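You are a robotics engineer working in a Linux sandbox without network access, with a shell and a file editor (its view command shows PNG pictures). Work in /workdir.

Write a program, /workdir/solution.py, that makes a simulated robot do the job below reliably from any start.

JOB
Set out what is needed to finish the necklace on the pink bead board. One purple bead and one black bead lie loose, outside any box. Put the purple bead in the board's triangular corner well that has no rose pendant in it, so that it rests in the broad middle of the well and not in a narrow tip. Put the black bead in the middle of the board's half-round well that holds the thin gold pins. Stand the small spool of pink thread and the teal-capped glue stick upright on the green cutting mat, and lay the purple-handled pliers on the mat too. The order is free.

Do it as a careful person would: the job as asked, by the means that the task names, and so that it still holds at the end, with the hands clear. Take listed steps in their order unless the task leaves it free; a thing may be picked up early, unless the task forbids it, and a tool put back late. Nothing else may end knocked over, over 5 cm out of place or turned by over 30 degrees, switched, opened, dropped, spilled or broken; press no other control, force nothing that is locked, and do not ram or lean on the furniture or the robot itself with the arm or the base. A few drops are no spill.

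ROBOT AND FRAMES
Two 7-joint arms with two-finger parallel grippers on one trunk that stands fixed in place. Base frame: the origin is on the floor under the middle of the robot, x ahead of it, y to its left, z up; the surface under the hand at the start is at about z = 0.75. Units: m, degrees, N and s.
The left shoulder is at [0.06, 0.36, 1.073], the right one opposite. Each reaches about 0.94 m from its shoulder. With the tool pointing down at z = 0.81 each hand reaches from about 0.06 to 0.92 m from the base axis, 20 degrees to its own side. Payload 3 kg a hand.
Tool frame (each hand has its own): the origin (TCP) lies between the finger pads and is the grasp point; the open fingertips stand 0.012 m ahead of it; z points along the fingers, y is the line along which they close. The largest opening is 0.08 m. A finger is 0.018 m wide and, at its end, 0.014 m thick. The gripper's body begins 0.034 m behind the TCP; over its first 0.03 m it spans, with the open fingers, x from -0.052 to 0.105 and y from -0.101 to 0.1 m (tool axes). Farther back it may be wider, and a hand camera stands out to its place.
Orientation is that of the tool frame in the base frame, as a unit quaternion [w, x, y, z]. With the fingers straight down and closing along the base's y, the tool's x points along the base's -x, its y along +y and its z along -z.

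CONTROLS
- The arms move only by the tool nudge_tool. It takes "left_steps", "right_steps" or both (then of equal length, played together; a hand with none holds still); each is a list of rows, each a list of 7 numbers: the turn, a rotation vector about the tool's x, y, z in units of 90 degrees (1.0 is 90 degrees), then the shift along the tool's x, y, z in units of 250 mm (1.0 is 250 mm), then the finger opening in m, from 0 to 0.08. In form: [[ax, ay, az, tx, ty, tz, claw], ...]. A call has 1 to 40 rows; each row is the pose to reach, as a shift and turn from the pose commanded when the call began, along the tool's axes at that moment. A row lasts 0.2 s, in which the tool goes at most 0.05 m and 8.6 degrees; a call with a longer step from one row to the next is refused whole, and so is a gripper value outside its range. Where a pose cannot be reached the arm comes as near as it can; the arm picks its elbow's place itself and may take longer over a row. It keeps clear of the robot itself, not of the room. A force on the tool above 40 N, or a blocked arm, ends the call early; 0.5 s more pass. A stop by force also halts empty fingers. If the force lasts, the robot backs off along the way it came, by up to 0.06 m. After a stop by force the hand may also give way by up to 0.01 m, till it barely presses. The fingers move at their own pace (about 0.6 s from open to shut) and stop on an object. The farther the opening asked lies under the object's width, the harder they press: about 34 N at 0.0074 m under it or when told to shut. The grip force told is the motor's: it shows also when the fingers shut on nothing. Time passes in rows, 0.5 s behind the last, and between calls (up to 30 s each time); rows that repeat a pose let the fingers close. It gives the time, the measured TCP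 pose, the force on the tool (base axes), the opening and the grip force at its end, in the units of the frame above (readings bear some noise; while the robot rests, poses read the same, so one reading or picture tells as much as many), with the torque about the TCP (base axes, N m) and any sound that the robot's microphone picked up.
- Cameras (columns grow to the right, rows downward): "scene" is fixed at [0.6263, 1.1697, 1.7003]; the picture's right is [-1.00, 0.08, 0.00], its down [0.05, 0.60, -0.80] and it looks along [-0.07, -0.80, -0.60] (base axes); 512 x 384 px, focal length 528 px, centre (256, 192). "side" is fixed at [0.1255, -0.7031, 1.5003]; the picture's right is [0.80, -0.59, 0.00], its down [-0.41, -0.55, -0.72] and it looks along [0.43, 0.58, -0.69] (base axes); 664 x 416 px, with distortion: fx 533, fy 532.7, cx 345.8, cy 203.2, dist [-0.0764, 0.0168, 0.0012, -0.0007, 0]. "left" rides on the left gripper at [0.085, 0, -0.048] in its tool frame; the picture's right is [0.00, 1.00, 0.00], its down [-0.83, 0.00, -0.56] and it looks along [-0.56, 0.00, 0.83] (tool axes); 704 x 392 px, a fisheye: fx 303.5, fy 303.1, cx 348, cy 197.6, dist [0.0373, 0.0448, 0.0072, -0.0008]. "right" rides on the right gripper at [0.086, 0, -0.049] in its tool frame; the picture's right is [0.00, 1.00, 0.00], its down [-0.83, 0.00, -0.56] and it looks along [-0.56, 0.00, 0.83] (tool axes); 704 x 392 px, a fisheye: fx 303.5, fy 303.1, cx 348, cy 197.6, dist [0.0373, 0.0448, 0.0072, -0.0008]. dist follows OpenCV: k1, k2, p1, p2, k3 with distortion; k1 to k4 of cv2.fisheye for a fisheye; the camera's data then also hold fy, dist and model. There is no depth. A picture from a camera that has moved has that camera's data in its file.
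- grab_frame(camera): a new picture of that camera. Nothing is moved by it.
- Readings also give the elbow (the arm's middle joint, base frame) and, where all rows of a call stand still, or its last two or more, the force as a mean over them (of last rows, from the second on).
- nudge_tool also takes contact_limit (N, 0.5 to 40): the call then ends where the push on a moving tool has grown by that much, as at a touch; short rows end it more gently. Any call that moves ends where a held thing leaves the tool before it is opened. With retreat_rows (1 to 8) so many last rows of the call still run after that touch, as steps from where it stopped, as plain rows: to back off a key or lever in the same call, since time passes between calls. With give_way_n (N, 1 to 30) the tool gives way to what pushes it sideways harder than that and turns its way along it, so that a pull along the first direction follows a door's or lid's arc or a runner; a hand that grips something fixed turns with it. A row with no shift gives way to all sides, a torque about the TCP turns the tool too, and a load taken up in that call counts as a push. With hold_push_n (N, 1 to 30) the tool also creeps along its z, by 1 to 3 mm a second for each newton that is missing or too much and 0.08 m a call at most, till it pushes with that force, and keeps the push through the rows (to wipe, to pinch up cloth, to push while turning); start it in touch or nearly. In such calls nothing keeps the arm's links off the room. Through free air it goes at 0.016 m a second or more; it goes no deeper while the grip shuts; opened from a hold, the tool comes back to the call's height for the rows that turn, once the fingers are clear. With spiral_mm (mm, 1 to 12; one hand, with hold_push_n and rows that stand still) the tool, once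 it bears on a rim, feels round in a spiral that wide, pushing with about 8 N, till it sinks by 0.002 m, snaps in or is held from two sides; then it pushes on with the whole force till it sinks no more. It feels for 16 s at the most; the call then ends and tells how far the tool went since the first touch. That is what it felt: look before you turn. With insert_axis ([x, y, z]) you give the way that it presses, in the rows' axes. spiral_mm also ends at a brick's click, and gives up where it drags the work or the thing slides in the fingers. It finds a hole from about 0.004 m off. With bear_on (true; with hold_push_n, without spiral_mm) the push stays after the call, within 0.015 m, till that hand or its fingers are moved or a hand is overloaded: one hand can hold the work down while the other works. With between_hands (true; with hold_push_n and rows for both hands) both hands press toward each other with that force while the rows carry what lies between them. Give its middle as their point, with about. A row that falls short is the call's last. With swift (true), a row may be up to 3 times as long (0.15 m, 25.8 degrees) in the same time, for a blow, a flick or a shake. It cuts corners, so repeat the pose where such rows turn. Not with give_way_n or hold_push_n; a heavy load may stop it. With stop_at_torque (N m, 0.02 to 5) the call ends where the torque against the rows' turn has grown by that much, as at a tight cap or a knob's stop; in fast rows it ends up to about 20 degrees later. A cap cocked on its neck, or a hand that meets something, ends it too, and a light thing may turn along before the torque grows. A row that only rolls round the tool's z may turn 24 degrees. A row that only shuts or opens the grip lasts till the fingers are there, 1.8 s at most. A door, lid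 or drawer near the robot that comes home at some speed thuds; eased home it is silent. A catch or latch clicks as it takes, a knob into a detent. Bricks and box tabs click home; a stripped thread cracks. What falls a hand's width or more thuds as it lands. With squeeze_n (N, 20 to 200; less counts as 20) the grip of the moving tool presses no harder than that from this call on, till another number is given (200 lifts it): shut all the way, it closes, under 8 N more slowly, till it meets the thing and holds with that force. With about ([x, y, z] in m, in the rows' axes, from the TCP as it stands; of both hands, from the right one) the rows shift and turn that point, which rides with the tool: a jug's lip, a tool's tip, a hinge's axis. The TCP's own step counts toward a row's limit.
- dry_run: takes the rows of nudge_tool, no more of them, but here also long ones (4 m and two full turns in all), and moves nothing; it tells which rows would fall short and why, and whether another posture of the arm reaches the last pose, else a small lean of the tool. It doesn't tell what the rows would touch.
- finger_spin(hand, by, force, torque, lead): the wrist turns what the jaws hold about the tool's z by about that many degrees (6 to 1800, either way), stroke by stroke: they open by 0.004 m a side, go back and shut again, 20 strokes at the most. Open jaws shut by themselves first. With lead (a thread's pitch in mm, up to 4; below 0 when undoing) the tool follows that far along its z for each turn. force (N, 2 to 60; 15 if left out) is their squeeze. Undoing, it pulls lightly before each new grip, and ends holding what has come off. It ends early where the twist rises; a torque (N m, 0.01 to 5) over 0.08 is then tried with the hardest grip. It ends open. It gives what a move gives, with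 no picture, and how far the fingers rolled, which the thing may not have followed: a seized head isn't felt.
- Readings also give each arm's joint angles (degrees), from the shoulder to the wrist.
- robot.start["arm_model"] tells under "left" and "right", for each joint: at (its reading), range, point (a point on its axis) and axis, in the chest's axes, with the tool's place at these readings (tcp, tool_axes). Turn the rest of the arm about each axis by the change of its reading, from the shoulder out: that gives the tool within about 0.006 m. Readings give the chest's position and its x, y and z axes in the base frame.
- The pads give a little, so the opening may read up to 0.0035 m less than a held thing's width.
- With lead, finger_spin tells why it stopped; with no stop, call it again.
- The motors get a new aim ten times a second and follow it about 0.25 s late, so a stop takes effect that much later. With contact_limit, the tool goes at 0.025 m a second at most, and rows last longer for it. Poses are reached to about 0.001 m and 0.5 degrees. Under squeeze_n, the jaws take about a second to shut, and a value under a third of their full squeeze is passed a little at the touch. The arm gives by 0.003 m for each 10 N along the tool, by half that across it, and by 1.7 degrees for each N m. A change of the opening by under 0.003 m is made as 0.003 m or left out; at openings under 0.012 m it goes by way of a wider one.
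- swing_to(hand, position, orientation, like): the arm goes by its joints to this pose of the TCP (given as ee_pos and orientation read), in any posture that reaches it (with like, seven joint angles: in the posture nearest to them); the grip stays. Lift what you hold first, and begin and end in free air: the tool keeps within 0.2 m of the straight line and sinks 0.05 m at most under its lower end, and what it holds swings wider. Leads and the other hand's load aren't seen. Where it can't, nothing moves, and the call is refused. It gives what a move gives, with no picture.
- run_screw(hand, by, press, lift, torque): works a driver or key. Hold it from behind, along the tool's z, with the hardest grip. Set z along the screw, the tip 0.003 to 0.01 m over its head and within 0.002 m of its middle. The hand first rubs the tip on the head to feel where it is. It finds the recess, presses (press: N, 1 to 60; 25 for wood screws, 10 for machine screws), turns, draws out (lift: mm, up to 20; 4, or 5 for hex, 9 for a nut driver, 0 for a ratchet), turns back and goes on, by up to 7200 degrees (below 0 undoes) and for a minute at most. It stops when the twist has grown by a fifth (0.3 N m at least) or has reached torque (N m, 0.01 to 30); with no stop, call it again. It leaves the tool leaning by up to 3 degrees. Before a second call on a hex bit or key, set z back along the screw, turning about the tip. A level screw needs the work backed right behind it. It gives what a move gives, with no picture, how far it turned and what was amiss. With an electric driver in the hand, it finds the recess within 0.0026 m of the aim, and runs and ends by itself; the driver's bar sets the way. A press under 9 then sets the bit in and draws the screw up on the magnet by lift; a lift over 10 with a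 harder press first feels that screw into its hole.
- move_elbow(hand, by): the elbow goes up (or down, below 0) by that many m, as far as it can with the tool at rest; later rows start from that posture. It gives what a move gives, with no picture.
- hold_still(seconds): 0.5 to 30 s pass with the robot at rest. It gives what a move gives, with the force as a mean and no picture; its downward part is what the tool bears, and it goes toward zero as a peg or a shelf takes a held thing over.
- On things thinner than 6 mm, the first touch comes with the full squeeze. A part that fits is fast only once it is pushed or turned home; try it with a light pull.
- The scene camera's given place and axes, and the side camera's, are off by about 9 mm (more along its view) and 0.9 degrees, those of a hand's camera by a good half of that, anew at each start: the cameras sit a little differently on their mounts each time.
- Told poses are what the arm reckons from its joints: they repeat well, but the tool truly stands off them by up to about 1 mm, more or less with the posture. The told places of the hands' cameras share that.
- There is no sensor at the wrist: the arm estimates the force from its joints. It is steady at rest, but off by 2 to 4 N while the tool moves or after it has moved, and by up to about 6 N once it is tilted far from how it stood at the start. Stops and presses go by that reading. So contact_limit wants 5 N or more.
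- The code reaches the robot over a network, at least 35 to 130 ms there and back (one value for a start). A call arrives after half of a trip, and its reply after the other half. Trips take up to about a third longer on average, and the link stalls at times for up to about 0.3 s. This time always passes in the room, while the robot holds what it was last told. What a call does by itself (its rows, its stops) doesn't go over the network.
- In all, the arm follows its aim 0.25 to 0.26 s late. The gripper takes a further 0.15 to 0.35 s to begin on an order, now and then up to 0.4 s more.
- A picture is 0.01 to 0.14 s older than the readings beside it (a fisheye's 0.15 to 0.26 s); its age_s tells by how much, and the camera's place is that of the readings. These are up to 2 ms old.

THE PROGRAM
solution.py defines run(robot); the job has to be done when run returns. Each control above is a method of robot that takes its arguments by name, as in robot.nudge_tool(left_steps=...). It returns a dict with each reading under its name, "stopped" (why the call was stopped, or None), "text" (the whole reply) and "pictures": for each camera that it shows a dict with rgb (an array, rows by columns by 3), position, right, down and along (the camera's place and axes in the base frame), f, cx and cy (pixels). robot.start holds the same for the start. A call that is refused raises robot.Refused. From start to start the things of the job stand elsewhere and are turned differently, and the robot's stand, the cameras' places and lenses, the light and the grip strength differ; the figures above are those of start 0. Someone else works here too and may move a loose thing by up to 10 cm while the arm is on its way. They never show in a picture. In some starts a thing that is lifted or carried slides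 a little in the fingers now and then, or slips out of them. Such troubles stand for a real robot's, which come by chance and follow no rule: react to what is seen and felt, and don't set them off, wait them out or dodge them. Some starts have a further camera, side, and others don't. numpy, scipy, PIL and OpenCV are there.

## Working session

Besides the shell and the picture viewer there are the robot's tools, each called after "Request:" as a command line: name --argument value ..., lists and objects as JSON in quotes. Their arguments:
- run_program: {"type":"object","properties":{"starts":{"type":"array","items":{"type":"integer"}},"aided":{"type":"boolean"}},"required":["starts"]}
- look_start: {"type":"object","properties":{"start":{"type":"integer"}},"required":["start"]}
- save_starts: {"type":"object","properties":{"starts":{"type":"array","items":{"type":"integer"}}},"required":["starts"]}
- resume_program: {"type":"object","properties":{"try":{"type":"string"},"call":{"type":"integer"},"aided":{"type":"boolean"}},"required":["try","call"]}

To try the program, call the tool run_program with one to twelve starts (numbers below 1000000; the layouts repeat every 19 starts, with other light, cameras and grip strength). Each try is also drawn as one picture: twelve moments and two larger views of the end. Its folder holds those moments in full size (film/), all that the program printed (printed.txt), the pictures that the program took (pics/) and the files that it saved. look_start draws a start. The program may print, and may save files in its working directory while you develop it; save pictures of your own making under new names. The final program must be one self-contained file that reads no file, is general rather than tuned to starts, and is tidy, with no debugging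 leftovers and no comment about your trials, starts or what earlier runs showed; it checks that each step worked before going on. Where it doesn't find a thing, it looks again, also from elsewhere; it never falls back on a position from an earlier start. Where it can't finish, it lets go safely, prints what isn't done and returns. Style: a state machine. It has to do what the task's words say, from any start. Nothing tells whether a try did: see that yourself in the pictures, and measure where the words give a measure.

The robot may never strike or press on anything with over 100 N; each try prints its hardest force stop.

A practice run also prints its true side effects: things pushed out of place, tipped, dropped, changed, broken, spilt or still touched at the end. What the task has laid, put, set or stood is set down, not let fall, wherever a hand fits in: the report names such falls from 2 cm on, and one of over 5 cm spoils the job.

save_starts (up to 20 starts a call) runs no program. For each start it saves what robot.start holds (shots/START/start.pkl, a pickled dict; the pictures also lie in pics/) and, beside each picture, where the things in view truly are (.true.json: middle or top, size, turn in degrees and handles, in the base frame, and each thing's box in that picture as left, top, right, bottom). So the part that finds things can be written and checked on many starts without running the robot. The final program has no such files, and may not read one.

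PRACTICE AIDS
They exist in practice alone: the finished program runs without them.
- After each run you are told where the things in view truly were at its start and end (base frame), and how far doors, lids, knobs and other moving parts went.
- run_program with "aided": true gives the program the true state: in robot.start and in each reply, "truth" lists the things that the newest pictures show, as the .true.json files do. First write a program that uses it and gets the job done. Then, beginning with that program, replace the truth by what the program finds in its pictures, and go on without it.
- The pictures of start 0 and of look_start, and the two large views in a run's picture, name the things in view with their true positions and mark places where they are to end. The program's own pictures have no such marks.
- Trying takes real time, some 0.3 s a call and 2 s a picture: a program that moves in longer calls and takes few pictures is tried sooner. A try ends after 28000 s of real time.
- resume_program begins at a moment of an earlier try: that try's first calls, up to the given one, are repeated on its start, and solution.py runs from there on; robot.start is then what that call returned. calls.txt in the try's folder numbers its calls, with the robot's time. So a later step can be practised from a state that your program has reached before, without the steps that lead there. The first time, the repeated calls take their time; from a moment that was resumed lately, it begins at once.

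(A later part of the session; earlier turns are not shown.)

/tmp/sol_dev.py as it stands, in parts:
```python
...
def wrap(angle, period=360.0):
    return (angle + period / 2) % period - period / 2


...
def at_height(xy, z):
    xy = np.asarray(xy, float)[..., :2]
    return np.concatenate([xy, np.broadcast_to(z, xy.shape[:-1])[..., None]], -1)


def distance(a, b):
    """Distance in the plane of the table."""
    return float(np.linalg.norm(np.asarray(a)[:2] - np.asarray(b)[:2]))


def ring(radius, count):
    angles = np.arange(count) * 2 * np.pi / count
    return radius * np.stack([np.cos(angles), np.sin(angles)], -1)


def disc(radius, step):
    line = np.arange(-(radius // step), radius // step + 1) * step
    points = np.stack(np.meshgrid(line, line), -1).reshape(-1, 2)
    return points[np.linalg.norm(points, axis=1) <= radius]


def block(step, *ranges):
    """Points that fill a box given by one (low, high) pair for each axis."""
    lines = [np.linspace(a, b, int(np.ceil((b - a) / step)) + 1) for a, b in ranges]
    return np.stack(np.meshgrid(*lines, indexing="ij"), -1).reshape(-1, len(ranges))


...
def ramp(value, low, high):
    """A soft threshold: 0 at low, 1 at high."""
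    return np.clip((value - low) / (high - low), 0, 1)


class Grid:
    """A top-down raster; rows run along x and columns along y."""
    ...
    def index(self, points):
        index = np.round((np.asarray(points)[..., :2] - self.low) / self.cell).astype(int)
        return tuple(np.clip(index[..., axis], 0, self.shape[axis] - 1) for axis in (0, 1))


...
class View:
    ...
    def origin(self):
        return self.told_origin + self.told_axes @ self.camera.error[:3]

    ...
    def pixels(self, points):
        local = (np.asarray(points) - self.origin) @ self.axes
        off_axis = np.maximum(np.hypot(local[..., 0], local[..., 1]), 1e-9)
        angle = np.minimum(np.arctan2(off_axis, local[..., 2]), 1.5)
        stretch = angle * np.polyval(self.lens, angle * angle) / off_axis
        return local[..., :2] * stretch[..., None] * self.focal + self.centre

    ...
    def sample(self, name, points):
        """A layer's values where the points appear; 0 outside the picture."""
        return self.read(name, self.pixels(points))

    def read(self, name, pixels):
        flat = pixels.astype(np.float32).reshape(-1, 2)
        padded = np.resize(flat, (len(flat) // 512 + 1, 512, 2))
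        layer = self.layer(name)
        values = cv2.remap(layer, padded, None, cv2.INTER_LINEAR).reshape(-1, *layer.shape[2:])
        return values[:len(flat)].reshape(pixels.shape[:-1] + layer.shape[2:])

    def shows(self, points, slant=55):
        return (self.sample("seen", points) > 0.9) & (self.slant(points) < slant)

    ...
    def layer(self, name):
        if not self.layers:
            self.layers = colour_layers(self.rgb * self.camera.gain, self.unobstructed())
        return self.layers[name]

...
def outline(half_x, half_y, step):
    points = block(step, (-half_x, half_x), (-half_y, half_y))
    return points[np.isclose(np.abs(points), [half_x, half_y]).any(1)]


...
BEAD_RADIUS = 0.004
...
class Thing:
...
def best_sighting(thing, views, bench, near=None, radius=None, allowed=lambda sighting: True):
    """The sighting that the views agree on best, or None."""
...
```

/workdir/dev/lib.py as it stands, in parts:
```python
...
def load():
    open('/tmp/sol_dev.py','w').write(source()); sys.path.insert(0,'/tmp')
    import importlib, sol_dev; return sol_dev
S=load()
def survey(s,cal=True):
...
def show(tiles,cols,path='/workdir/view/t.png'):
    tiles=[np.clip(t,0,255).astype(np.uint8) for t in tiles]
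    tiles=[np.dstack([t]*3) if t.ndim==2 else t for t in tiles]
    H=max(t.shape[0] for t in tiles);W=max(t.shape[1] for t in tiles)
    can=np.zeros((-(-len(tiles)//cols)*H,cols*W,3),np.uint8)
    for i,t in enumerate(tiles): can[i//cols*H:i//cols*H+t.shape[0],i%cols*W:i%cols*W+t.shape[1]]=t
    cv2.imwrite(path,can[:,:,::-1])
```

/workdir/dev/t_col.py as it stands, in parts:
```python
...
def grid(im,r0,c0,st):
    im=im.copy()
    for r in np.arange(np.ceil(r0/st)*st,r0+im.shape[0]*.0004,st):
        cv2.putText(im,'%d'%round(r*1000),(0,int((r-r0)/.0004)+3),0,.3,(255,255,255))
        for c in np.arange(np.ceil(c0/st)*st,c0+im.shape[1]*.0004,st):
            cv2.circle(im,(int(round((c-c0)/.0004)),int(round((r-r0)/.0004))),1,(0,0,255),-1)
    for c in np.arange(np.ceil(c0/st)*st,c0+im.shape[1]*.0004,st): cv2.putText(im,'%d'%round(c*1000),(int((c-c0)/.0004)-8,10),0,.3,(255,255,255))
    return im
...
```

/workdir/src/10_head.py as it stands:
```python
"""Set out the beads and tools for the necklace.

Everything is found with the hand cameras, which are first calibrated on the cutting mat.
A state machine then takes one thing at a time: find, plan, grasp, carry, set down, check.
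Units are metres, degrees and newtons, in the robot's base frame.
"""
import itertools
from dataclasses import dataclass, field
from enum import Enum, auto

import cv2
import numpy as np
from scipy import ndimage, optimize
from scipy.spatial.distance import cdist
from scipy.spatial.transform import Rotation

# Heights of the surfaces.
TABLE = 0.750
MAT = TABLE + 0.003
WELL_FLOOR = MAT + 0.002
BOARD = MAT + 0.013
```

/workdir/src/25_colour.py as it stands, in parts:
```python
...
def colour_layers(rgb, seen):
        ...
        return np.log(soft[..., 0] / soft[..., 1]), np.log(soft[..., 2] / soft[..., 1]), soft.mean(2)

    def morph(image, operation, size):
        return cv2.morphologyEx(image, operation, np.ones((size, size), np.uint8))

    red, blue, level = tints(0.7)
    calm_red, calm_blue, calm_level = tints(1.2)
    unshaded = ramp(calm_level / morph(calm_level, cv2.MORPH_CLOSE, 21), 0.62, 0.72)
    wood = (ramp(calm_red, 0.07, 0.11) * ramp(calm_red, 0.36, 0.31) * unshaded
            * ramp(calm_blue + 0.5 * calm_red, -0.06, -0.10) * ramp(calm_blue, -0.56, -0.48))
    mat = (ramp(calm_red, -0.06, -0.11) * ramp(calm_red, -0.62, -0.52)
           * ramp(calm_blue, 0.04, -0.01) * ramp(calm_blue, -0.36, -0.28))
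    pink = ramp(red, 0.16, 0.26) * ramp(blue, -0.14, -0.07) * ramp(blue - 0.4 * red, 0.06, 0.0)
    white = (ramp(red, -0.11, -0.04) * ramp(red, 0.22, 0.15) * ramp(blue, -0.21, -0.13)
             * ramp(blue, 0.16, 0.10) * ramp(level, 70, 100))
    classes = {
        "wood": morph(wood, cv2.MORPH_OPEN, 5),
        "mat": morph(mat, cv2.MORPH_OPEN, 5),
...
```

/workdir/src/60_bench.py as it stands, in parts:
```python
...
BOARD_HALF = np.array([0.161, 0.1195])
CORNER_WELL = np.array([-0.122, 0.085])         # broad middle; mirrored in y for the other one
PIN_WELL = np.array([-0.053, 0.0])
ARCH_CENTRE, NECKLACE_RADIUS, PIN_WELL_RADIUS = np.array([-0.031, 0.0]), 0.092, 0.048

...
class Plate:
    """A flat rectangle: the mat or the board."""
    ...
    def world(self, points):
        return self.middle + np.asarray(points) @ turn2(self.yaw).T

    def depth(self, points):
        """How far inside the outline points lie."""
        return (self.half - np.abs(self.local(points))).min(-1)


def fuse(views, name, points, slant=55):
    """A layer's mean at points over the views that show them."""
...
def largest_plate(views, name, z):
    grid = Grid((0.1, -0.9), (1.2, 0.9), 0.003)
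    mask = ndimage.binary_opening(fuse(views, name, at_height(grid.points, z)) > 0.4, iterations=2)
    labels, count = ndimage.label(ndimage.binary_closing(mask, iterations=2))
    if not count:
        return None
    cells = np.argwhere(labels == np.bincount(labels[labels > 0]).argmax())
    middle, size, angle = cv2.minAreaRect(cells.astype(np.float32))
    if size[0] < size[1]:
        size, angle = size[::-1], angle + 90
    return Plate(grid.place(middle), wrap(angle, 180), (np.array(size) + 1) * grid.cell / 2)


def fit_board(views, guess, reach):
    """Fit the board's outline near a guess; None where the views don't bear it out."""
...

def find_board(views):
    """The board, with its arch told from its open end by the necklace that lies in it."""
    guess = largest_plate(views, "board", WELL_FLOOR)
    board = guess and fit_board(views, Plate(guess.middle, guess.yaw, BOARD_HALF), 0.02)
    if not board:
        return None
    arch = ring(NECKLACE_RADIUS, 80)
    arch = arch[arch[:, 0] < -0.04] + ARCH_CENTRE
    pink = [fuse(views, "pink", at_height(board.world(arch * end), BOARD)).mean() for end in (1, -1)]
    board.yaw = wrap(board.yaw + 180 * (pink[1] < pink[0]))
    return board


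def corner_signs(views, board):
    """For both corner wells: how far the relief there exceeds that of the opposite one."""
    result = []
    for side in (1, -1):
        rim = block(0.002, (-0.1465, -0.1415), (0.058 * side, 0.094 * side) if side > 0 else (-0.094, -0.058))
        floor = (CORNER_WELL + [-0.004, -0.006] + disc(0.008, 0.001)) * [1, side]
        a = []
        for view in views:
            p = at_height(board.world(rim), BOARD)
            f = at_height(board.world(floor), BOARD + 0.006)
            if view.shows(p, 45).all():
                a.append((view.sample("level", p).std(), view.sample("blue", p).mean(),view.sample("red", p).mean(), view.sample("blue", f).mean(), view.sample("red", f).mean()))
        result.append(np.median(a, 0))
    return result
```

View /workdir/start0/pics/000_scene.png

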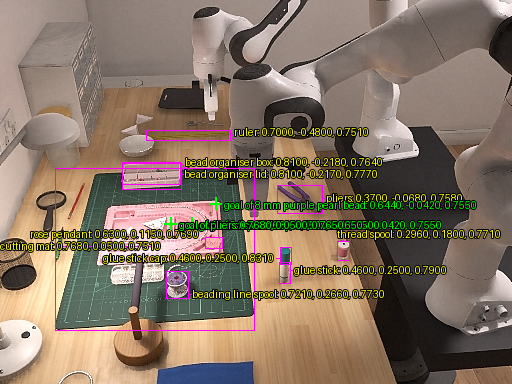

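View /workdir/start0/pics/000_side.png

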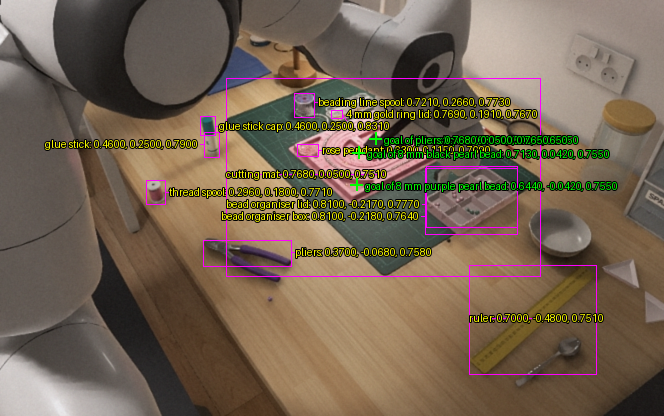

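```bash
cd /workdir && cat > /tmp/a.py <<'E'
import sys; sys.path.insert(0,'/workdir/dev')
from lib import *
V,cams,T=survey(4)
sv=[v for n,v in V.items() if n[:2] in('cl','cr')]
g=S.Grid((0.2,-0.7),(1.1,0.7),0.001)
P=S.at_height(g.points,S.MAT)
tot=0;cnt=0
for v in sv:
    sh=v.shows(P,45)[...,None]; tot=tot+v.sample('rgb',P)*sh; cnt=cnt+sh
im=(tot/np.maximum(cnt,1))[::-1,::-1]
show([im],1)
for k,t in T.items(): print(k,{a:b for a,b in t.items() if a not in('name','box')})
E
python /tmp/a.py
```

```text
8 mm purple pearl bead {'centre': [0.444, -0.183, 0.754], 'size': [0.008, 0.008, 0.008], 'yaw': -89.0, 'tilt': 0, 'foot_top_z': [0.75, 0.758]}
bead board corner well {'top': [0.744, 0.008, 0.755], 'size': [0.022, 0.022], 'yaw': -90.0}
8 mm black pearl bead {'centre': [0.49, -0.035, 0.754], 'size': [0.008, 0.008, 0.008], 'yaw': 99.0, 'tilt': 0, 'foot_top_z': [0.75, 0.758]}
bead board pin well {'top': [0.813, 0.093, 0.755], 'size': [0.06, 0.03], 'yaw': -90.0}
thread spool {'centre': [0.624, 0.081, 0.771], 'size': [0.028, 0.028, 0.043], 'yaw': 102.0, 'tilt': 0, 'foot_top_z': [0.75, 0.793]}
cutting mat {'centre': [0.868, 0.1, 0.751], 'size': [0.62, 0.45, 0.003], 'yaw': -90.0, 'tilt': 0, 'foot_top_z': [0.75, 0.753]}
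glue stick {'centre': [0.56, 0.3, 0.79], 'size': [0.025, 0.024, 0.081], 'yaw': -90.0, 'tilt': 0, 'foot_top_z': [0.75, 0.831]}
pliers {'centre': [0.664, -0.288, 0.758], 'size': [0.173, 0.04, 0.016], 'yaw': -157.0, 'tilt': 1, 'foot_top_z': [0.748, 0.767], 'handles': [[0.704, -0.279, 0.757]]}
glue stick cap {'centre': [0.56, 0.3, 0.831], 'size': [0.025, 0.025, 0.033], 'yaw': -90.0, 'tilt': 0, 'foot_top_z': [0.814, 0.847]}
teaspoon {'centre': [0.74, -0.5, 0.757], 'size': [0.14, 0.029, 0.014], 'yaw': -5.0, 'tilt': 0, 'foot_top_z': [0.75, 0.764], 'handles': [[0.721, -0.498, 0.757]]}
ruler {'centre': [0.8, -0.43, 0.751], 'size': [0.312, 0.034, 0.003], 'yaw': 2.0, 'tilt': 0, 'foot_top_z': [0.75, 0.753]}
kitchen scale {'centre': [0.8, -0.7, 0.759], 'size': [0.17, 0.22, 0.018], 'yaw': -96.0, 'tilt': 0, 'foot_top_z': [0.75, 0.768]}
kitchen scale tare button {'centre': [0.709, -0.746, 0.769], 'handles': [[0.709, -0.746, 0.771]], 'moves': 'slides', 'axis': [0.0, 0.0, -1.0], 'now': -0.0, 'shut_open': [0.0, 0.002]}
sorting dish {'centre': [0.97, -0.34, 0.766], 'size': [0.116, 0.113, 0.031], 'yaw': -90.0, 'tilt': 0, 'foot_top_z': [0.75, 0.781]}
bead organiser lid {'centre': [0.91, -0.167, 0.777], 'handles': [[0.91, -0.117, 0.772]], 'moves': 'turns', 'axis': [1.0, 0.01, 0.0], 'pivot': [0.911, -0.219, 0.775], 'now': -0.0, 'shut_open': [0.0, 110.0]}
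bead organiser box {'centre': [0.91, -0.168, 0.764], 'size': [0.1, 0.175, 0.022], 'yaw': -89.0, 'tilt': 0, 'foot_top_z': [0.753, 0.775]}
rose pendant {'centre': [0.73, 0.166, 0.769], 'size': [0.044, 0.047, 0.007], 'yaw': -90.0, 'tilt': 0, 'foot_top_z': [0.766, 0.773]}
bead design board {'centre': [0.866, 0.093, 0.759], 'size': [0.239, 0.322, 0.013], 'yaw': -90.0, 'tilt': 0, 'foot_top_z': [0.753, 0.766]}
tray of white pearls {'centre': [0.893, 0.075, 0.761], 'size': [0.07, 0.06, 0.01], 'yaw': -99.0, 'tilt': 0, 'foot_top_z': [0.755, 0.766]}
8 mm pink pearl bead {'centre': [0.847, -0.135, 0.758], 'size': [0.008, 0.008, 0.008], 'yaw': -122.0, 'tilt': 143, 'foot_top_z': [0.752, 0.765]}
10 mm pink pearl bead {'centre': [0.899, -0.129, 0.759], 'size': [0.01, 0.01, 0.01], 'yaw': -167.0, 'tilt': 93, 'foot_top_z': [0.753, 0.766]}
gold lobster clasp {'centre': [0.771, 0.076, 0.766], 'size': [0.011, 0.007, 0.002], 'yaw': -76.0, 'tilt': 3, 'foot_top_z': [0.764, 0.767]}
cream pearl bead {'centre': [0.744, 0.108, 0.766], 'size': [0.006, 0.006, 0.006], 'yaw': -69.0, 'tilt': 84, 'foot_top_z': [0.762, 0.77]}
blue pearl bead {'centre': [0.745, 0.074, 0.766], 'size': [0.006, 0.006, 0.006], 'yaw': -80.0, 'tilt': 97, 'foot_top_z': [0.763, 0.77]}
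10 mm green pearl bead {'centre': [0.894, -0.2, 0.759], 'size': [0.01, 0.01, 0.01], 'yaw': -63.0, 'tilt': 79, 'foot_top_z': [0.753, 0.766]}
beading line spool {'centre': [0.821, 0.316, 0.773], 'size': [0.049, 0.049, 0.04], 'yaw': -90.0, 'tilt': 0, 'foot_top_z': [0.753, 0.793]}
inner strung pearl {'centre': [0.807, 0.297, 0.757], 'size': [0.006, 0.006, 0.006], 'yaw': -147.0, 'tilt': 91, 'foot_top_z': [0.753, 0.761]}
```

View /workdir/view/t.png

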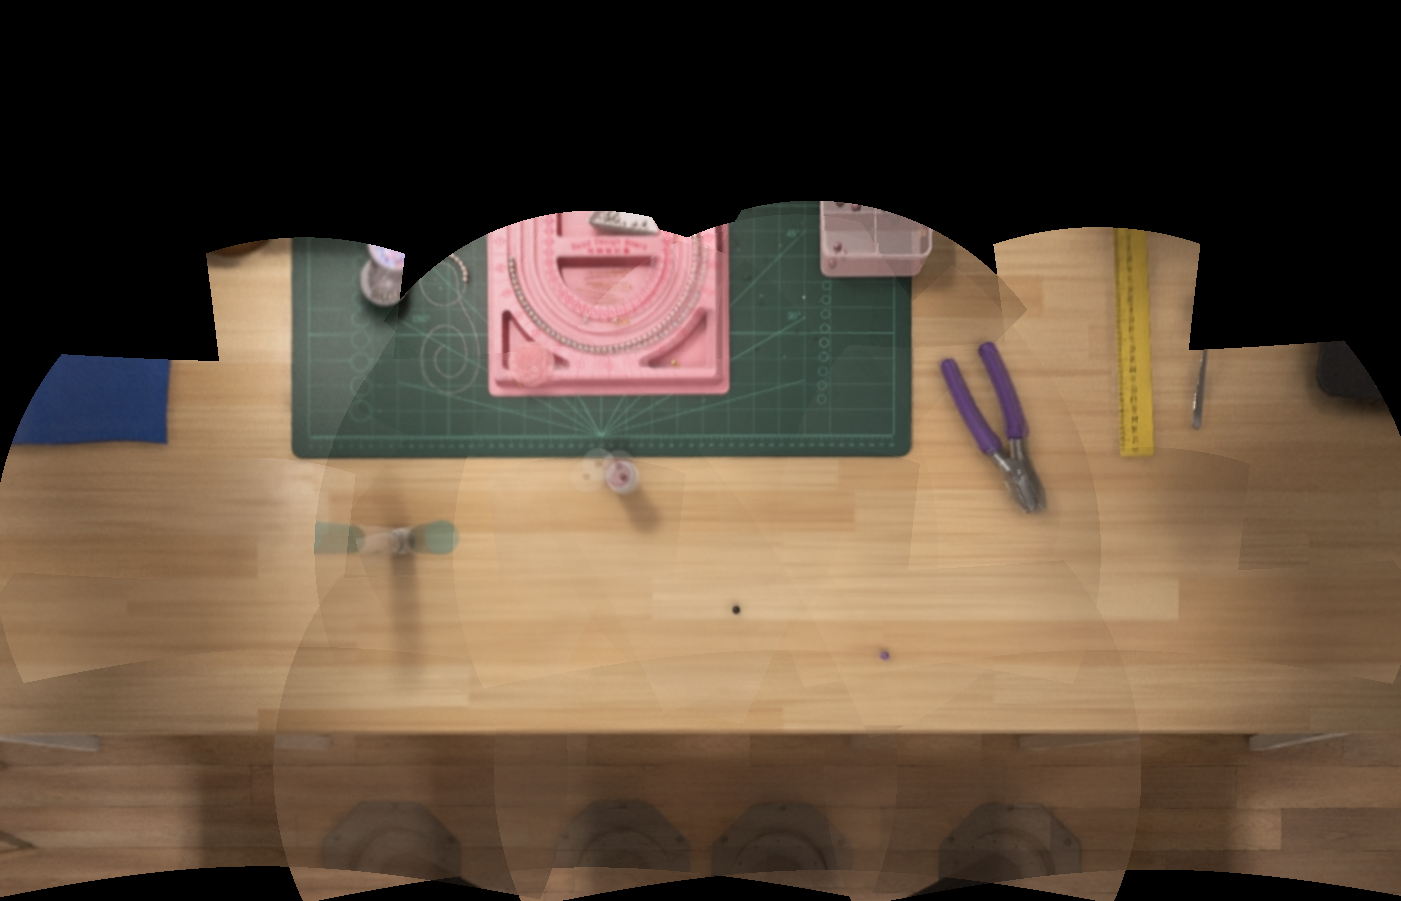

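```bash
cd /workdir && cut -c1-150 runs/004_start0/printed.txt | head -50; cat > /tmp/a.py <<'E'
import pickle,json,glob,numpy as np
for s in range(19):
    d=pickle.load(open(f'/workdir/shots/{s}/start.pkl','rb'))
    T={}
    for f in glob.glob(f'/workdir/shots/{s}/pics/*.true.json'):
        j=json.load(open(f)); j=j if isinstance(j,list) else j.get('things',j)
        for t in j: T[t['name']]=t
    c=lambda n:(T[n].get('centre') or T[n].get('top'))[:2] if n in T else None
    print(s,d['left_orientation'],d['right_orientation'],'mat',c('cutting mat'),'pl',c('pliers'),T.get('pliers',{}).get('yaw'),'sp',c('thread spool'),'pb',c('8 mm purple pearl bead'),'bb',c('8 mm black pearl bead'))
d=pickle.load(open('/workdir/shots/0/start.pkl','rb'))
print(json.dumps(d['arm_model'])[:2500]); print([k for k in d])
E
python /tmp/a.py
```

```text
mv l [0.35 0.55 1.  ] err [-0.7  0.2 -0.2] 0.11 None t 2.6 F [-1.5, 0.5, -0.4] w 0.0799 0.0 {}
mv r [ 0.353 -0.181  0.85 ] err [-0.1  0.2  0. ] 0.23 None t 5.8 F [-0.4, 0.9, 0.5] w 0.0241 0.1 {}
mv r [ 0.353 -0.181  0.772] err [-0.1 -0.3 -0.5] 0.36 None t 7.0 F [-0.4, 0.2, 0.5] w 0.0241 0.0 {}
mv r [ 0.353 -0.181  0.755] err [ 0.1 -0.5  7.5] 0.23 stopped in row 1 (right hand): the force on the tool changed by as much as was asked; the comman
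mv r [ 0.353  -0.181   0.7635] err [ 0.3  0.8 -0.1] 0.0 None t 9.4 F [0.3, -0.3, 0.5] w 0.0241 0.1 {}
mv r [ 0.353  -0.181   0.7635] err [ 0.3  0.8 -0.1] 0.0 None t 11.9 F [0.2, 0.0, 0.6] w 0.0063 26.6 {}
   TRUTH 8 mm purple pearl bead {'centre': [0.353, -0.181, 0.754], 'yaw': -4.0, 'tilt': 0}
mv r [ 0.353 -0.181  0.8  ] err [-0.2  0.6  0.2] 0.0 None t 13.1 F [0.6, -0.2, 0.9] w 0.0063 26.8 {}
   TRUTH 8 mm purple pearl bead {'centre': [0.353, -0.181, 0.791], 'yaw': -4.0, 'tilt': 0}
mv r [ 0.644 -0.042  0.8  ] err [ 0.3 -0.8  0.7] 0.34 None t 15.7 F [-1.7, -0.4, -1.3] w 0.0063 26.1 {}
   TRUTH 8 mm purple pearl bead {'centre': [0.644, -0.043, 0.791], 'yaw': -49.0, 'tilt': 0}
mv r [ 0.644 -0.042  0.765] err [ 0.4  0.1 13.6] 0.26 stopped in row 1 (right hand): the force on the tool changed by as much as was asked; the comman
   TRUTH 8 mm purple pearl bead {'centre': [0.644, -0.042, 0.769], 'yaw': -49.0, 'tilt': 0}
mv r [ 0.6444 -0.0419  0.7801] err [-0.1  0.  -0.6] 0.16 None t 18.9 F [-0.4, 1.4, 0.1] w 0.0063 26.7 {}
mv r [ 0.6444 -0.0419  0.7801] err [-0.1  0.  -0.6] 0.16 None t 20.5 F [-0.5, 1.7, 0.0] w 0.0141 0.0 {}
   TRUTH 8 mm purple pearl bead {'centre': [0.644, -0.043, 0.759], 'yaw': -49.0, 'tilt': 0}
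mv r [ 0.644 -0.042  0.85 ] err [-0.1 -0.2 -0.5] 0.16 None t 21.9 F [1.2, -0.1, -0.6] w 0.0141 0.0 {}
   TRUTH 8 mm purple pearl bead {'centre': [0.644, -0.043, 0.759], 'yaw': -49.0, 'tilt': 0}
   TRUTH 8 mm purple pearl bead {'centre': [0.644, -0.043, 0.759], 'yaw': -49.0, 'tilt': 0}
mv r [ 0.37  -0.068  0.85 ] err [-0.2  1.1 -0.6] 0.21 None t 31.5 F [0.1, -2.0, 1.9] w 0.0699 0.0 {}
mv r [ 0.37  -0.068  0.765] err [-0.1  0.5 -0.5] 0.18 None t 32.7 F [-0.6, -0.9, 2.0] w 0.0699 0.1 {}
mv r [ 0.37  -0.068  0.765] err [-0.2  0.5 -0.5] 0.18 None t 34.5 F [0.0, -0.8, 2.3] w 0.0488 33.7 {}
   TRUTH pliers {'centre': [0.377, -0.065, 0.758], 'yaw': 118.0, 'tilt': 1}
mv r [ 0.37  -0.068  0.8  ] err [-0.5  0.1 -0.7] 0.18 None t 35.7 F [0.1, -1.4, -0.8] w 0.0488 33.5 {}
   TRUTH pliers {'centre': [0.377, -0.065, 0.793], 'yaw': 118.0, 'tilt': 1}
['ft_force: [0.2, -1.8, -0.8]\n', 'mean force: [0.11, -1.61, -0.79]\n']
mv r [ 0.635 -0.17   0.8  ] err [ 0.  -0.4  0. ] 0.31 None t 39.9 F [-0.3, 0.1, -3.5] w 0.0488 34.1 {}
   TRUTH pliers {'centre': [0.641, -0.166, 0.793], 'yaw': 133.0, 'tilt': 1}
mv r [ 0.635 -0.17   0.76 ] err [-0.6  0.   7.8] 0.36 stopped in row 1 (right hand): the force on the tool changed by as much as was asked; the comman
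   TRUTH pliers {'centre': [0.641, -0.165, 0.761], 'yaw': 133.0, 'tilt': 1}
mv r [ 0.6344 -0.17    0.7678] err [ 0.2 -0.1  0. ] 0.0 None t 44.1 F [-0.8, 0.8, 0.0] w 0.0599 0.0 {}
mv r [ 0.635 -0.17   0.9  ] err [-0.1  0.3 -0.5] 0.11 None t 45.6 F [-0.3, 0.6, 0.0] w 0.0599 0.1 {}
   TRUTH pliers {'centre': [0.641, -0.165, 0.761], 'yaw': 133.0, 'tilt': 1}
   TRUTH 8 mm purple pearl bead {'centre': [0.644, -0.043, 0.759], 'yaw': -49.0, 'tilt': 0}
mv r [ 0.35 -0.55  1.  ] err [-0.1  0.2 -0.2] 0.53 None t 48.9 F [-1.3, 0.3, 0.9] w 0.0599 0.0 {}
mv l [0.46 0.25 0.9 ] err [-0.9 -0.1 -0.1] 0.0 None t 51.3 F [-0.5, 0.9, 0.8] w 0.0599 0.1 {}
mv l [0.46  0.25  0.817] err [-0.3  0.3 -0.4] 0.0 None t 52.5 F [0.1, 0.3, 0.7] w 0.0599 0.0 {}
mv l [0.46  0.25  0.817] err [-0.3  0.3 -0.3] 0.0 None t 55.4 F [0.1, 0.2, 0.8] w 0.0252 20.4 {}
   TRUTH glue stick {'centre': [0.46, 0.25, 0.791], 'yaw': -90.0, 'tilt': 0}
   TRUTH glue stick cap {'centre': [0.46, 0.25, 0.831], 'yaw': -90.0, 'tilt': 0}
mv l [0.46  0.25  0.835] err [-0.1  0.1 -0.5] 0.0 None t 56.6 F [0.2, -0.1, -0.5] w 0.0252 20.2 {}
   TRUTH glue stick {'centre': [0.46, 0.25, 0.808], 'yaw': -90.0, 'tilt': 0}
   TRUTH glue stick cap {'centre': [0.46, 0.25, 0.849], 'yaw': -90.0, 'tilt': 0}
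mv l [0.585 0.32  0.835] err [-0.6  0.7 -0.7] 0.11 None t 58.3 F [-1.3, 1.0, -0.5] w 0.0252 20.9 {}
mv l [0.585 0.32  0.815] err [-0.3  0.5  4.5] 0.0 stopped in row 2 (left hand): the force on the tool changed by as much as was asked; the commanded p
   TRUTH glue stick {'centre': [0.585, 0.32, 0.793], 'yaw': -90.0, 'tilt': 0}
   TRUTH glue stick cap {'centre': [0.585, 0.32, 0.834], 'yaw': -90.0, 'tilt': 0}
mv l [0.5847 0.3205 0.8195] err [ 0.   0.  -0.1] 0.0 None t 61.7 F [-0.4, 0.0, 0.3] w 0.0599 0.1 {}
mv l [0.585 0.32  0.92 ] err [ 0.3 -0.1 -0.3] 0.11 None t 63.2 F [0.1, -0.7, -0.1] w 0.0599 0.0 {}
   TRUTH glue stick {'centre': [0.585, 0.32, 0.793], 'yaw': -90.0, 'tilt': 0}
0 [0.0, 0.0, 1.0, 0.0] [0.0, 0.0, 1.0, 0.0] mat [0.768, 0.05] pl [0.37, -0.068] 119.0 sp [0.296, 0.18] pb [0.353, -0.181] bb None
1 [0.0, 0.0, 1.0, 0.0] [0.0, 0.0, 1.0, 0.0] mat [0.818, 0.1] pl [0.383, -0.237] 124.0 sp [0.448, 0.066] pb [0.47, 0.159] bb [0.4, -0.039]
2 [-0.001, 0.0, 1.0, 0.001] [0.0, 0.0, 1.0, 0.0] mat [0.768, 0.05] pl [0.39, -0.309] -76.0 sp [0.418, -0.006] pb [0.374, -0.001] bb [0.449, -0.071]
3 [0.0, 0.001, 1.0, 0.0] [0.0, 0.0, 1.0, 0.0] mat [0.818, 0.05] pl [0.713, -0.355] 80.0 sp [0.567, 0.057] pb [0.525, -0.151] bb None
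4 [0.0, -0.001, 1.0, 0.0] [0.0, 0.0, 1.0, 0.0] mat [0.868, 0.1] pl [0.664, -0.288] -157.0 sp [0.624, 0.081] pb [0.444, -0.183] bb [0.49, -0.035]
5 [0.0, 0.0, 1.0, 0.0] [0.001, -0.001, 1.0, 0.0] mat [0.768, 0.1] pl [0.34, -0.262] 30.0 sp [0.364, 0.156] pb [0.336, -0.068] bb None
6 [-0.001, 0.001, 1.0, 0.0] [0.0, 0.0, 1.0, 0.0] mat [0.818, 0.0] pl [0.37, -0.193] 53.0 sp [0.413, 0.075] pb [0.58, -0.052] bb [0.492, -0.053]
7 [0.0, -0.001, 1.0, -0.001] [0.0, 0.0, 1.0, 0.0] mat [0.768, 0.05] pl [0.327, -0.142] -84.0 sp [0.366, 0.019] pb [0.483, 0.148] bb [0.55, -0.357]
8 [0.0, 0.0, 1.0, 0.0] [0.0, -0.001, 1.0, 0.001] mat [0.818, 0.1] pl [0.381, -0.1] 81.0 sp [0.569, 0.15] pb [0.52, -0.138] bb [0.675, -0.245]
9 [0.0, 0.001, 1.0, 0.0] [0.0, 0.001, 1.0, 0.0] mat [0.868, 0.05] pl [0.692, -0.374] 165.0 sp [0.514, 0.206] pb [0.612, -0.112] bb [0.437, -0.11]
10 [0.0, 0.0, 1.0, 0.0] [-0.001, 0.001, 1.0, 0.001] mat [0.818, 0.1] pl [0.371, -0.419] 55.0 sp [0.423, 0.161] pb [0.559, -0.048] bb [0.57, -0.214]
11 [0.0, 0.0, 1.0, 0.0] [0.0, 0.0, 1.0, -0.001] mat [0.818, 0.05] pl [0.526, -0.386] 23.0 sp [0.388, 0.039] pb [0.423, 0.126] bb [0.558, -0.003]
12 [0.0, 0.001, 1.0, 0.0] [0.0, 0.0, 1.0, 0.0] mat [0.818, 0.05] pl [0.685, -0.396] -163.0 sp [0.493, 0.142] pb [0.391, 0.072] bb [0.409, -0.153]
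13 [0.0, 0.001, 1.0, 0.0] [0.0, 0.0, 1.0, 0.0] mat [0.768, 0.0] pl [0.341, -0.529] 35.0 sp [0.416, -0.14] pb [0.374, -0.058] bb [0.539, -0.363]
14 [0.0, 0.0, 1.0, 0.0] [-0.001, 0.001, 1.0, 0.0] mat [0.868, 0.0] pl [0.425, -0.342] -89.0 sp [0.52, -0.025] pb [0.544, -0.285] bb [0.456, -0.183]
15 [0.0, 0.0, 1.0, 0.0] [0.0, 0.0, 1.0, 0.0] mat [0.868, 0.1] pl [0.546, -0.305] -53.0 sp [0.508, 0.103] pb [0.455, -0.158] bb [0.441, -0.058]
16 [0.0, 0.001, 1.0, 0.0] [0.001, 0.002, 1.0, 0.001] mat [0.818, 0.1] pl [0.584, -0.28] -147.0 sp [0.432, 0.012] pb [0.404, -0.059] bb [0.384, -0.259]
17 [0.0, 0.0, 1.0, 0.0] [0.0, 0.0, 1.0, 0.0] mat [0.818, 0.05] pl [0.503, -0.464] -20.0 sp [0.42, 0.096] pb [0.449, -0.13] bb [0.4, -0.242]
18 [0.0, 0.0, 1.0, 0.0] [0.0, 0.0, 1.0, 0.0] mat [0.768, 0.1] pl [0.409, -0.351] 168.0 sp [0.427, 0.226] pb [0.46, 0.114] bb None
{"left": {"at": [5.26, -7.22, 4.17, 132.91, 0.66, 54.27, 9.04], "range": [[-164.0, 164.0], [-99.0, 99.0], [-164.0, 164.0], [6.0, 174.0], [-164.0, 164.0], [-33.0, 179.0], [-209.0, 119.0]], "point": [[0.06, 0.36, 0.0], [0.06, 0.36, 0.0], [0.0205, 0.3636, 0.3135], [0.1012, 0.3502, 0.3238], [0.4566, 0.2928, 0.1667], [0.4566, 0.2928, 0.1667], [0.5435, 0.279, 0.0597]], "axis": [[0.0, 0.0, -1.0], [0.0917, 0.9958, 0.0], [0.1251, -0.0115, -0.9921], [0.1632, 0.9865, 0.0091], [-0.802, 0.1273, 0.5837], [0.1566, 0.9877, -0.0002], [-0.0004, 0.0002, 1.0]], "slides": [false, false, false, false, false, false, false], "tcp": [0.5436, 0.279, -0.0403], "tool_axes": [[-1.0, -0.0005, -0.0004], [-0.0005, 1.0, -0.0002], [0.0004, -0.0002, -1.0]]}, "right": {"at": [7.18, 9.78, 4.76, 120.69, -1.07, 49.55, 12.56], "range": [[-164.0, 164.0], [-99.0, 99.0], [-164.0, 164.0], [6.0, 174.0], [-164.0, 164.0], [-33.0, 179.0], [-209.0, 119.0]], "point": [[0.06, -0.36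, 0.0], [0.06, -0.36, 0.0], [0.1133, -0.3533, 0.3114], [0.1928, -0.3364, 0.2974], [0.5306, -0.2626, 0.1112], [0.5306, -0.2626, 0.1112], [0.6166, -0.2435, 0.0042]], "axis": [[0.0, 0.0, 1.0], [-0.1251, 0.9921, 0.0], [0.1686, 0.0213, 0.9855], [-0.2057, 0.9785, 0.0141], [0.743, 0.1655, -0.6486], [-0.2176, 0.976, -0.0002], [0.0003, -0.0001, -1.0]], "slides": [false, false, false, false, false, false, false], "tcp": [0.6166, -0.2435, -0.0958], "tool_axes": [[-1.0, -0.0001, -0.0003], [-0.0001, 1.0, -0.0001], [0.0003, -0.0001, -1.0]]}}
['stopped', 'text', 'clock', 'left_ee_pos', 'left_orientation', 'left_ft_force', 'left_wrist_torque', 'left_grip_width', 'left_gripper_force', 'left_joint angles', 'left_elbow', 'right_ee_pos', 'right_orientation', 'right_ft_force', 'right_wrist_torque', 'right_grip_width', 'right_gripper_force', 'right_joint angles', 'right_elbow', 'chest position', 'chest axes', 'pictures', 'arm_model']
```

```bash
cd /workdir && cat > /tmp/b.py <<'E'
import sys; sys.path.insert(0,'/workdir/dev')
from lib import *
tiles=[]
for s in (1,2,3,4,5,6):
    V,cams,T=survey(s)
    pw=np.array(T['bead board pin well']['top'])
    g=S.Grid(pw[:2]-[.12,.13],pw[:2]+[.04,.13],0.0005)
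    tiles.append(V['pw'].sample('rgb',S.at_height(g.points,S.WELL_FLOOR))[::-1,::-1])
show(tiles,3)
E
python /tmp/b.py
```

```text
(no output)
```

View /workdir/view/t.png

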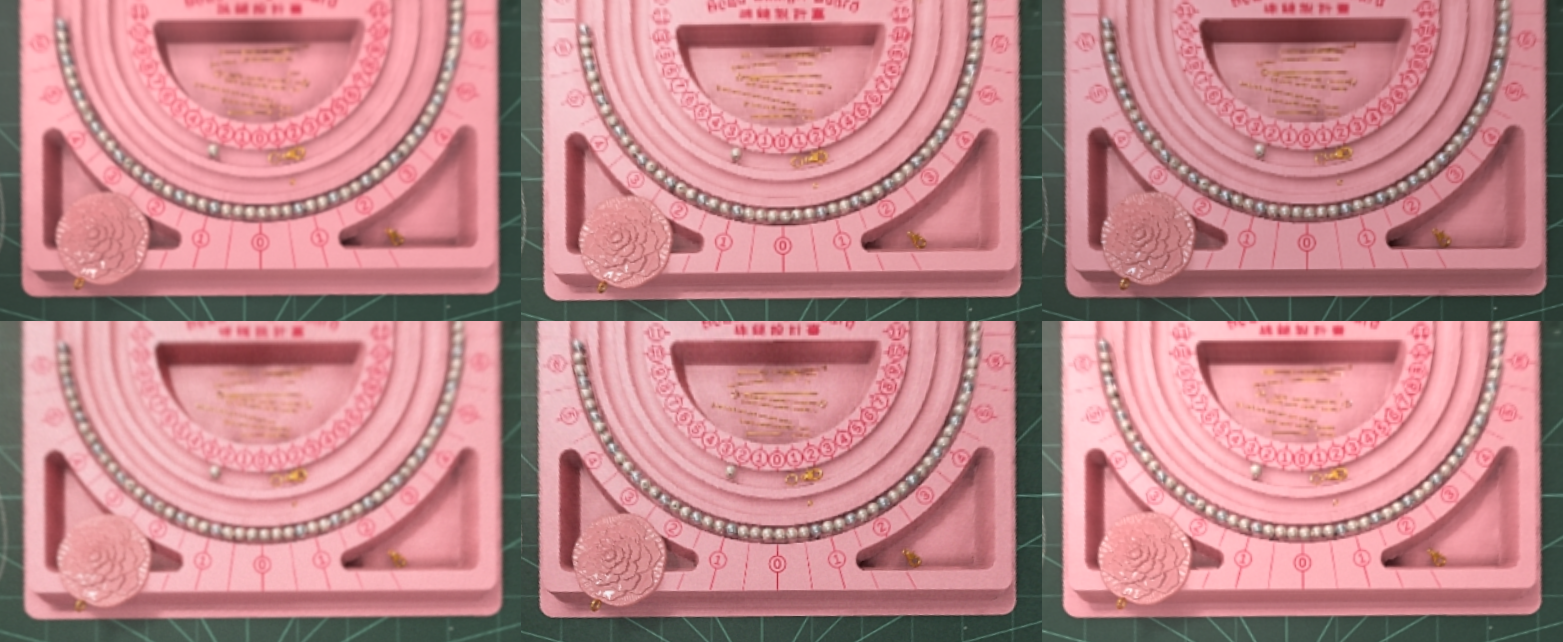

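```bash
cd /workdir && python - <<'E'
import re
p='src/60_bench.py'; s=open(p).read()
i=s.index('def find_board')
s=s[:i]+'''def find_board(views):
    """The board, with its arch told from its open end by the necklace that lies in it."""
    guess = largest_plate(views, "board", WELL_FLOOR)
    board = guess and fit_board(views, Plate(guess.middle, guess.yaw, BOARD_HALF), 0.02)
    if not board:
        return None
    arch = ring(1, 80)
    arch = arch[arch[:, 0] < -0.3]

    def necklace(end):
        inner, middle, outer = (fuse(views, "pink", at_height(board.world(
            (ARCH_CENTRE + arch * (NECKLACE_RADIUS + offset)) * end), BOARD))
            for offset in (-0.008, 0, 0.008))
        return (np.minimum(inner, outer) - middle).mean()

    board.yaw = wrap(board.yaw + 180 * (necklace(-1) > necklace(1)))
    return board


def pendant_side(views, board):
    """The sign of the pendant's y on the board, or 0 if the views leave it open.

    The pendant roughens the smooth rim that it overlaps and is warmer in tint than a well.
    """
    rim = block(0.002, (-0.1465, -0.1415), (0.058, 0.094))
    floor = CORNER_WELL + [-0.004, -0.006] + disc(0.008, 0.001)
    votes = []
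    for view in views:
        rims, floors = (at_height(board.world([points, points * [1, -1]]), z)
                        for points, z in ((rim, BOARD), (floor, BOARD + 0.006)))
        if view.shows(rims, 45).all():
            left, right = view.sample("level", rims).std(1) / 7 - view.sample("blue", floors).mean(1) / 0.04
            votes.append(left - right)
    return int(np.sign(np.median(votes))) if votes and abs(np.median(votes)) > 0.4 else 0


class Relief:
    """A map of how high everything on the table reaches."""

    def __init__(self, grid, heights):
        self.grid, self.widened = grid, {0: heights.astype(np.float32)}

    def rise(self, points, margin):
        """How far each set of points has to be raised to clear all that is within the margin."""
        cells = round(margin / self.grid.cell)
        if cells not in self.widened:
            kernel = cv2.getStructuringElement(cv2.MORPH_ELLIPSE, (2 * cells + 1,) * 2)
            self.widened[cells] = cv2.dilate(self.widened[0], kernel)
        return (self.widened[cells][self.grid.index(points)] - points[..., 2]).max(-1)


class Bench:
    """The mat, the board and the room that the other things on the table leave."""
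    LEVELS = TABLE + np.array([4, 7, 11, 16, 22, 29, 37, 46, 56, 70, 90, 120]) / 1000

    def __init__(self, mat, board, pendant):
        self.mat, self.board, self.pendant = mat, board, pendant
        self.coarse, self.fine = (Grid(*WORK_AREA, cell) for cell in (0.004, 0.002))
        self.seen_through = np.zeros((len(self.LEVELS), *self.coarse.shape), np.uint8)

    def well(self, name):
        """The middle of a well's floor."""
        middle = PIN_WELL if name == "pins" else CORNER_WELL * [1, -self.pendant]
        return at_height(self.board.world(middle), WELL_FLOOR)

    def in_pin_well(self, points):
        offset = self.board.local(points) - ARCH_CENTRE
        return (np.linalg.norm(offset, axis=-1) < PIN_WELL_RADIUS) & (offset[..., 0] < 0)

    def surface(self, point):
        """The height on which a small thing rests at a point."""
        if self.in_pin_well(point) or distance(point, self.well("corner")) < 0.02:
            return WELL_FLOOR
        return BOARD if self.board.depth(point) > 0 else MAT if self.mat.depth(point) > 0 else TABLE

    def carve(self, views, known):
        """Note the space through which the views see bare wood, bare mat or something known."""
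        board = at_height(self.board.world(outline(*BOARD_HALF, 0.02)), WELL_FLOOR)
        for view in views:
            bare = cv2.morphologyEx(view.layer("wood") + view.layer("mat"), cv2.MORPH_CLOSE,
                                    np.ones((5, 5), np.uint8))
            for body in [board] + [sighting.body for sighting in known]:
                hull = cv2.convexHull(view.pixels(body).round().astype(np.int32))
                cv2.fillConvexPoly(bare, hull, 1)
                cv2.polylines(bare, [hull], True, 1, 13)
            view.layers["bare"] = bare
            near = np.linalg.norm(self.coarse.points - view.origin[:2], axis=-1) < 0.4
            for counts, z in zip(self.seen_through, self.LEVELS):
                points = at_height(self.coarse.points[near], z)
                counts[near] += view.shows(points) & (view.sample("bare", points) > 0.5)
        np.minimum(self.seen_through, 2, out=self.seen_through)

    def relief(self, known):
        """The heights of the surfaces, of the space not seen through, and of the known things."""
        points = self.fine.points
        solid = np.cumprod(self.seen_through < 2, axis=0).sum(0)
        clutter = np.r_[0, self.LEVELS[1:], self.LEVELS[-1]][solid][self.coarse.index(points)]
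        heights = np.maximum(np.where(self.mat.depth(points) > 0, MAT, TABLE), clutter)

        local = self.board.local(points)
        grooves = np.hypot(np.minimum(local[..., 0] - ARCH_CENTRE[0], 0), local[..., 1])
        on_board = self.board.depth(points) > 0
        heights[on_board] = BOARD
        heights[on_board & (grooves < NECKLACE_RADIUS + 0.005)] = BOARD + BEAD_RADIUS
        heights[np.linalg.norm(local - PENDANT * [1, self.pendant], axis=-1) < 0.026] = BOARD + 0.007
        heights[self.in_pin_well(points)] = WELL_FLOOR + 0.0015

        for sighting in known:
            corners = cv2.convexHull(np.column_stack(self.fine.index(sighting.body)[::-1]).astype(np.int32))
            covered = cv2.fillConvexPoly(np.zeros(self.fine.shape, np.uint8), corners, 1)
            heights = np.maximum(heights, covered * sighting.body[:, 2].max())
        return Relief(self.fine, heights)
'''
s=s.replace('''PIN_WELL = np.array([-0.053, 0.0])
''','''PENDANT = np.array([-0.135, 0.074])             # likewise mirrored
PIN_WELL = np.array([-0.053, 0.0])
''').replace("Grid((0.1, -0.9), (1.2, 0.9), 0.003)","Grid(*WORK_AREA, 0.002)")
open(p,'w').write(s)
p='src/10_head.py'; s=open(p).read()
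s=s.replace('''BOARD = MAT + 0.013
''','''BOARD = MAT + 0.013

WORK_AREA = ((0.1, -0.85), (1.15, 0.85))
''')
open(p,'w').write(s)
p='src/25_colour.py'; s=open(p).read()
s=s.replace("ramp(calm_red, 0.36, 0.31) * unshaded\n","ramp(calm_red, 0.36, 0.31) * unshaded * ramp(calm_level, 40, 65)\n")
open(p,'w').write(s)
E
cat > dev/t_bench.py <<'E'
from lib import *
import time
TH=[S.Thing('g',(S.GLUE_UPRIGHT,S.GLUE_FALLEN)),S.Thing('s',(S.SPOOL_UPRIGHT,S.SPOOL_FALLEN)),S.Thing('p',(S.PLIERS,)),S.Thing('pb',(S.BEAD,),'purple'),S.Thing('bb',(S.BEAD,),'black')]
tiles=[]
for s in map(int,sys.argv[1:]):
    V,cams,T=survey(s); sv=[v for n,v in V.items() if n[:2] in('cl','cr')]+[V['pw'],V['cw']]
    t=time.time(); mat=S.largest_plate(sv,'mat',S.MAT); board=S.find_board(sv); ps=S.pendant_side(sv,board)
    b=S.Bench(mat,board,ps); t1=time.time()-t
    c=np.array(T['cutting mat']['centre'][:2]); cs=mat.world(mat.half*[[1,1],[1,-1],[-1,1],[-1,-1]])
    print(s,'mat near',round((cs[:,0].min()-c[0]+.225)*1000,1),'right',round((cs[:,1].min()-c[1]+.31)*1000,1),'left',round((cs[:,1].max()-c[1]-.31)*1000,1),'yaw',round(mat.yaw,2),'pend',ps,
      np.round((b.well('pins')-T['bead board pin well']['top'])*1000,1),np.round((b.well('corner')-T['bead board corner well']['top'])*1000,1),round(t1,1),end=' ')
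    t=time.time(); known=[S.best_sighting(th,sv,b,allowed=lambda s:b.board.depth(s.place)<0) for th in TH]; t1=time.time()-t
    t=time.time(); b.carve(sv,known); t2=time.time()-t; t=time.time(); r=b.relief(known); print(round(t1,1),round(t2,1),round(time.time()-t,1))
    im=cv2.applyColorMap(np.clip(np.sqrt(np.maximum(r.widened[0]-.75,0)/.12)*255,0,255).astype(np.uint8),cv2.COLORMAP_TURBO)[::-1,::-1,::-1]
    tiles.append(im[40:])
show(tiles,2)
E
cd dev && python t_bench.py 1 3 4 9
```

```text
1 mat near 2.0 right 1.0 left -3.0 yaw -90.0 pend 1 [-0.2  0.5  0. ] [ 0.  -0.7  0. ] 2.7 11.1 0.6 0.1
3 mat near -0.3 right 0.5 left -1.4 yaw -89.78 pend 1 [-0.5 -1.2  0. ] [-0.1 -1.5  0. ] 2.1 10.7 0.6 0.1
4 mat near 2.0 right 1.0 left -5.0 yaw -90.0 pend 1 [ 0. -1.  0.] [ 0. -1.  0.] 2.1 9.6 0.6 0.1
9 mat near 2.0 right 3.0 left -3.0 yaw -90.0 pend 1 [-0.  -0.1  0. ] [ 0.1 -1.2  0. ] 2.2 9.8 0.7 0.1
```

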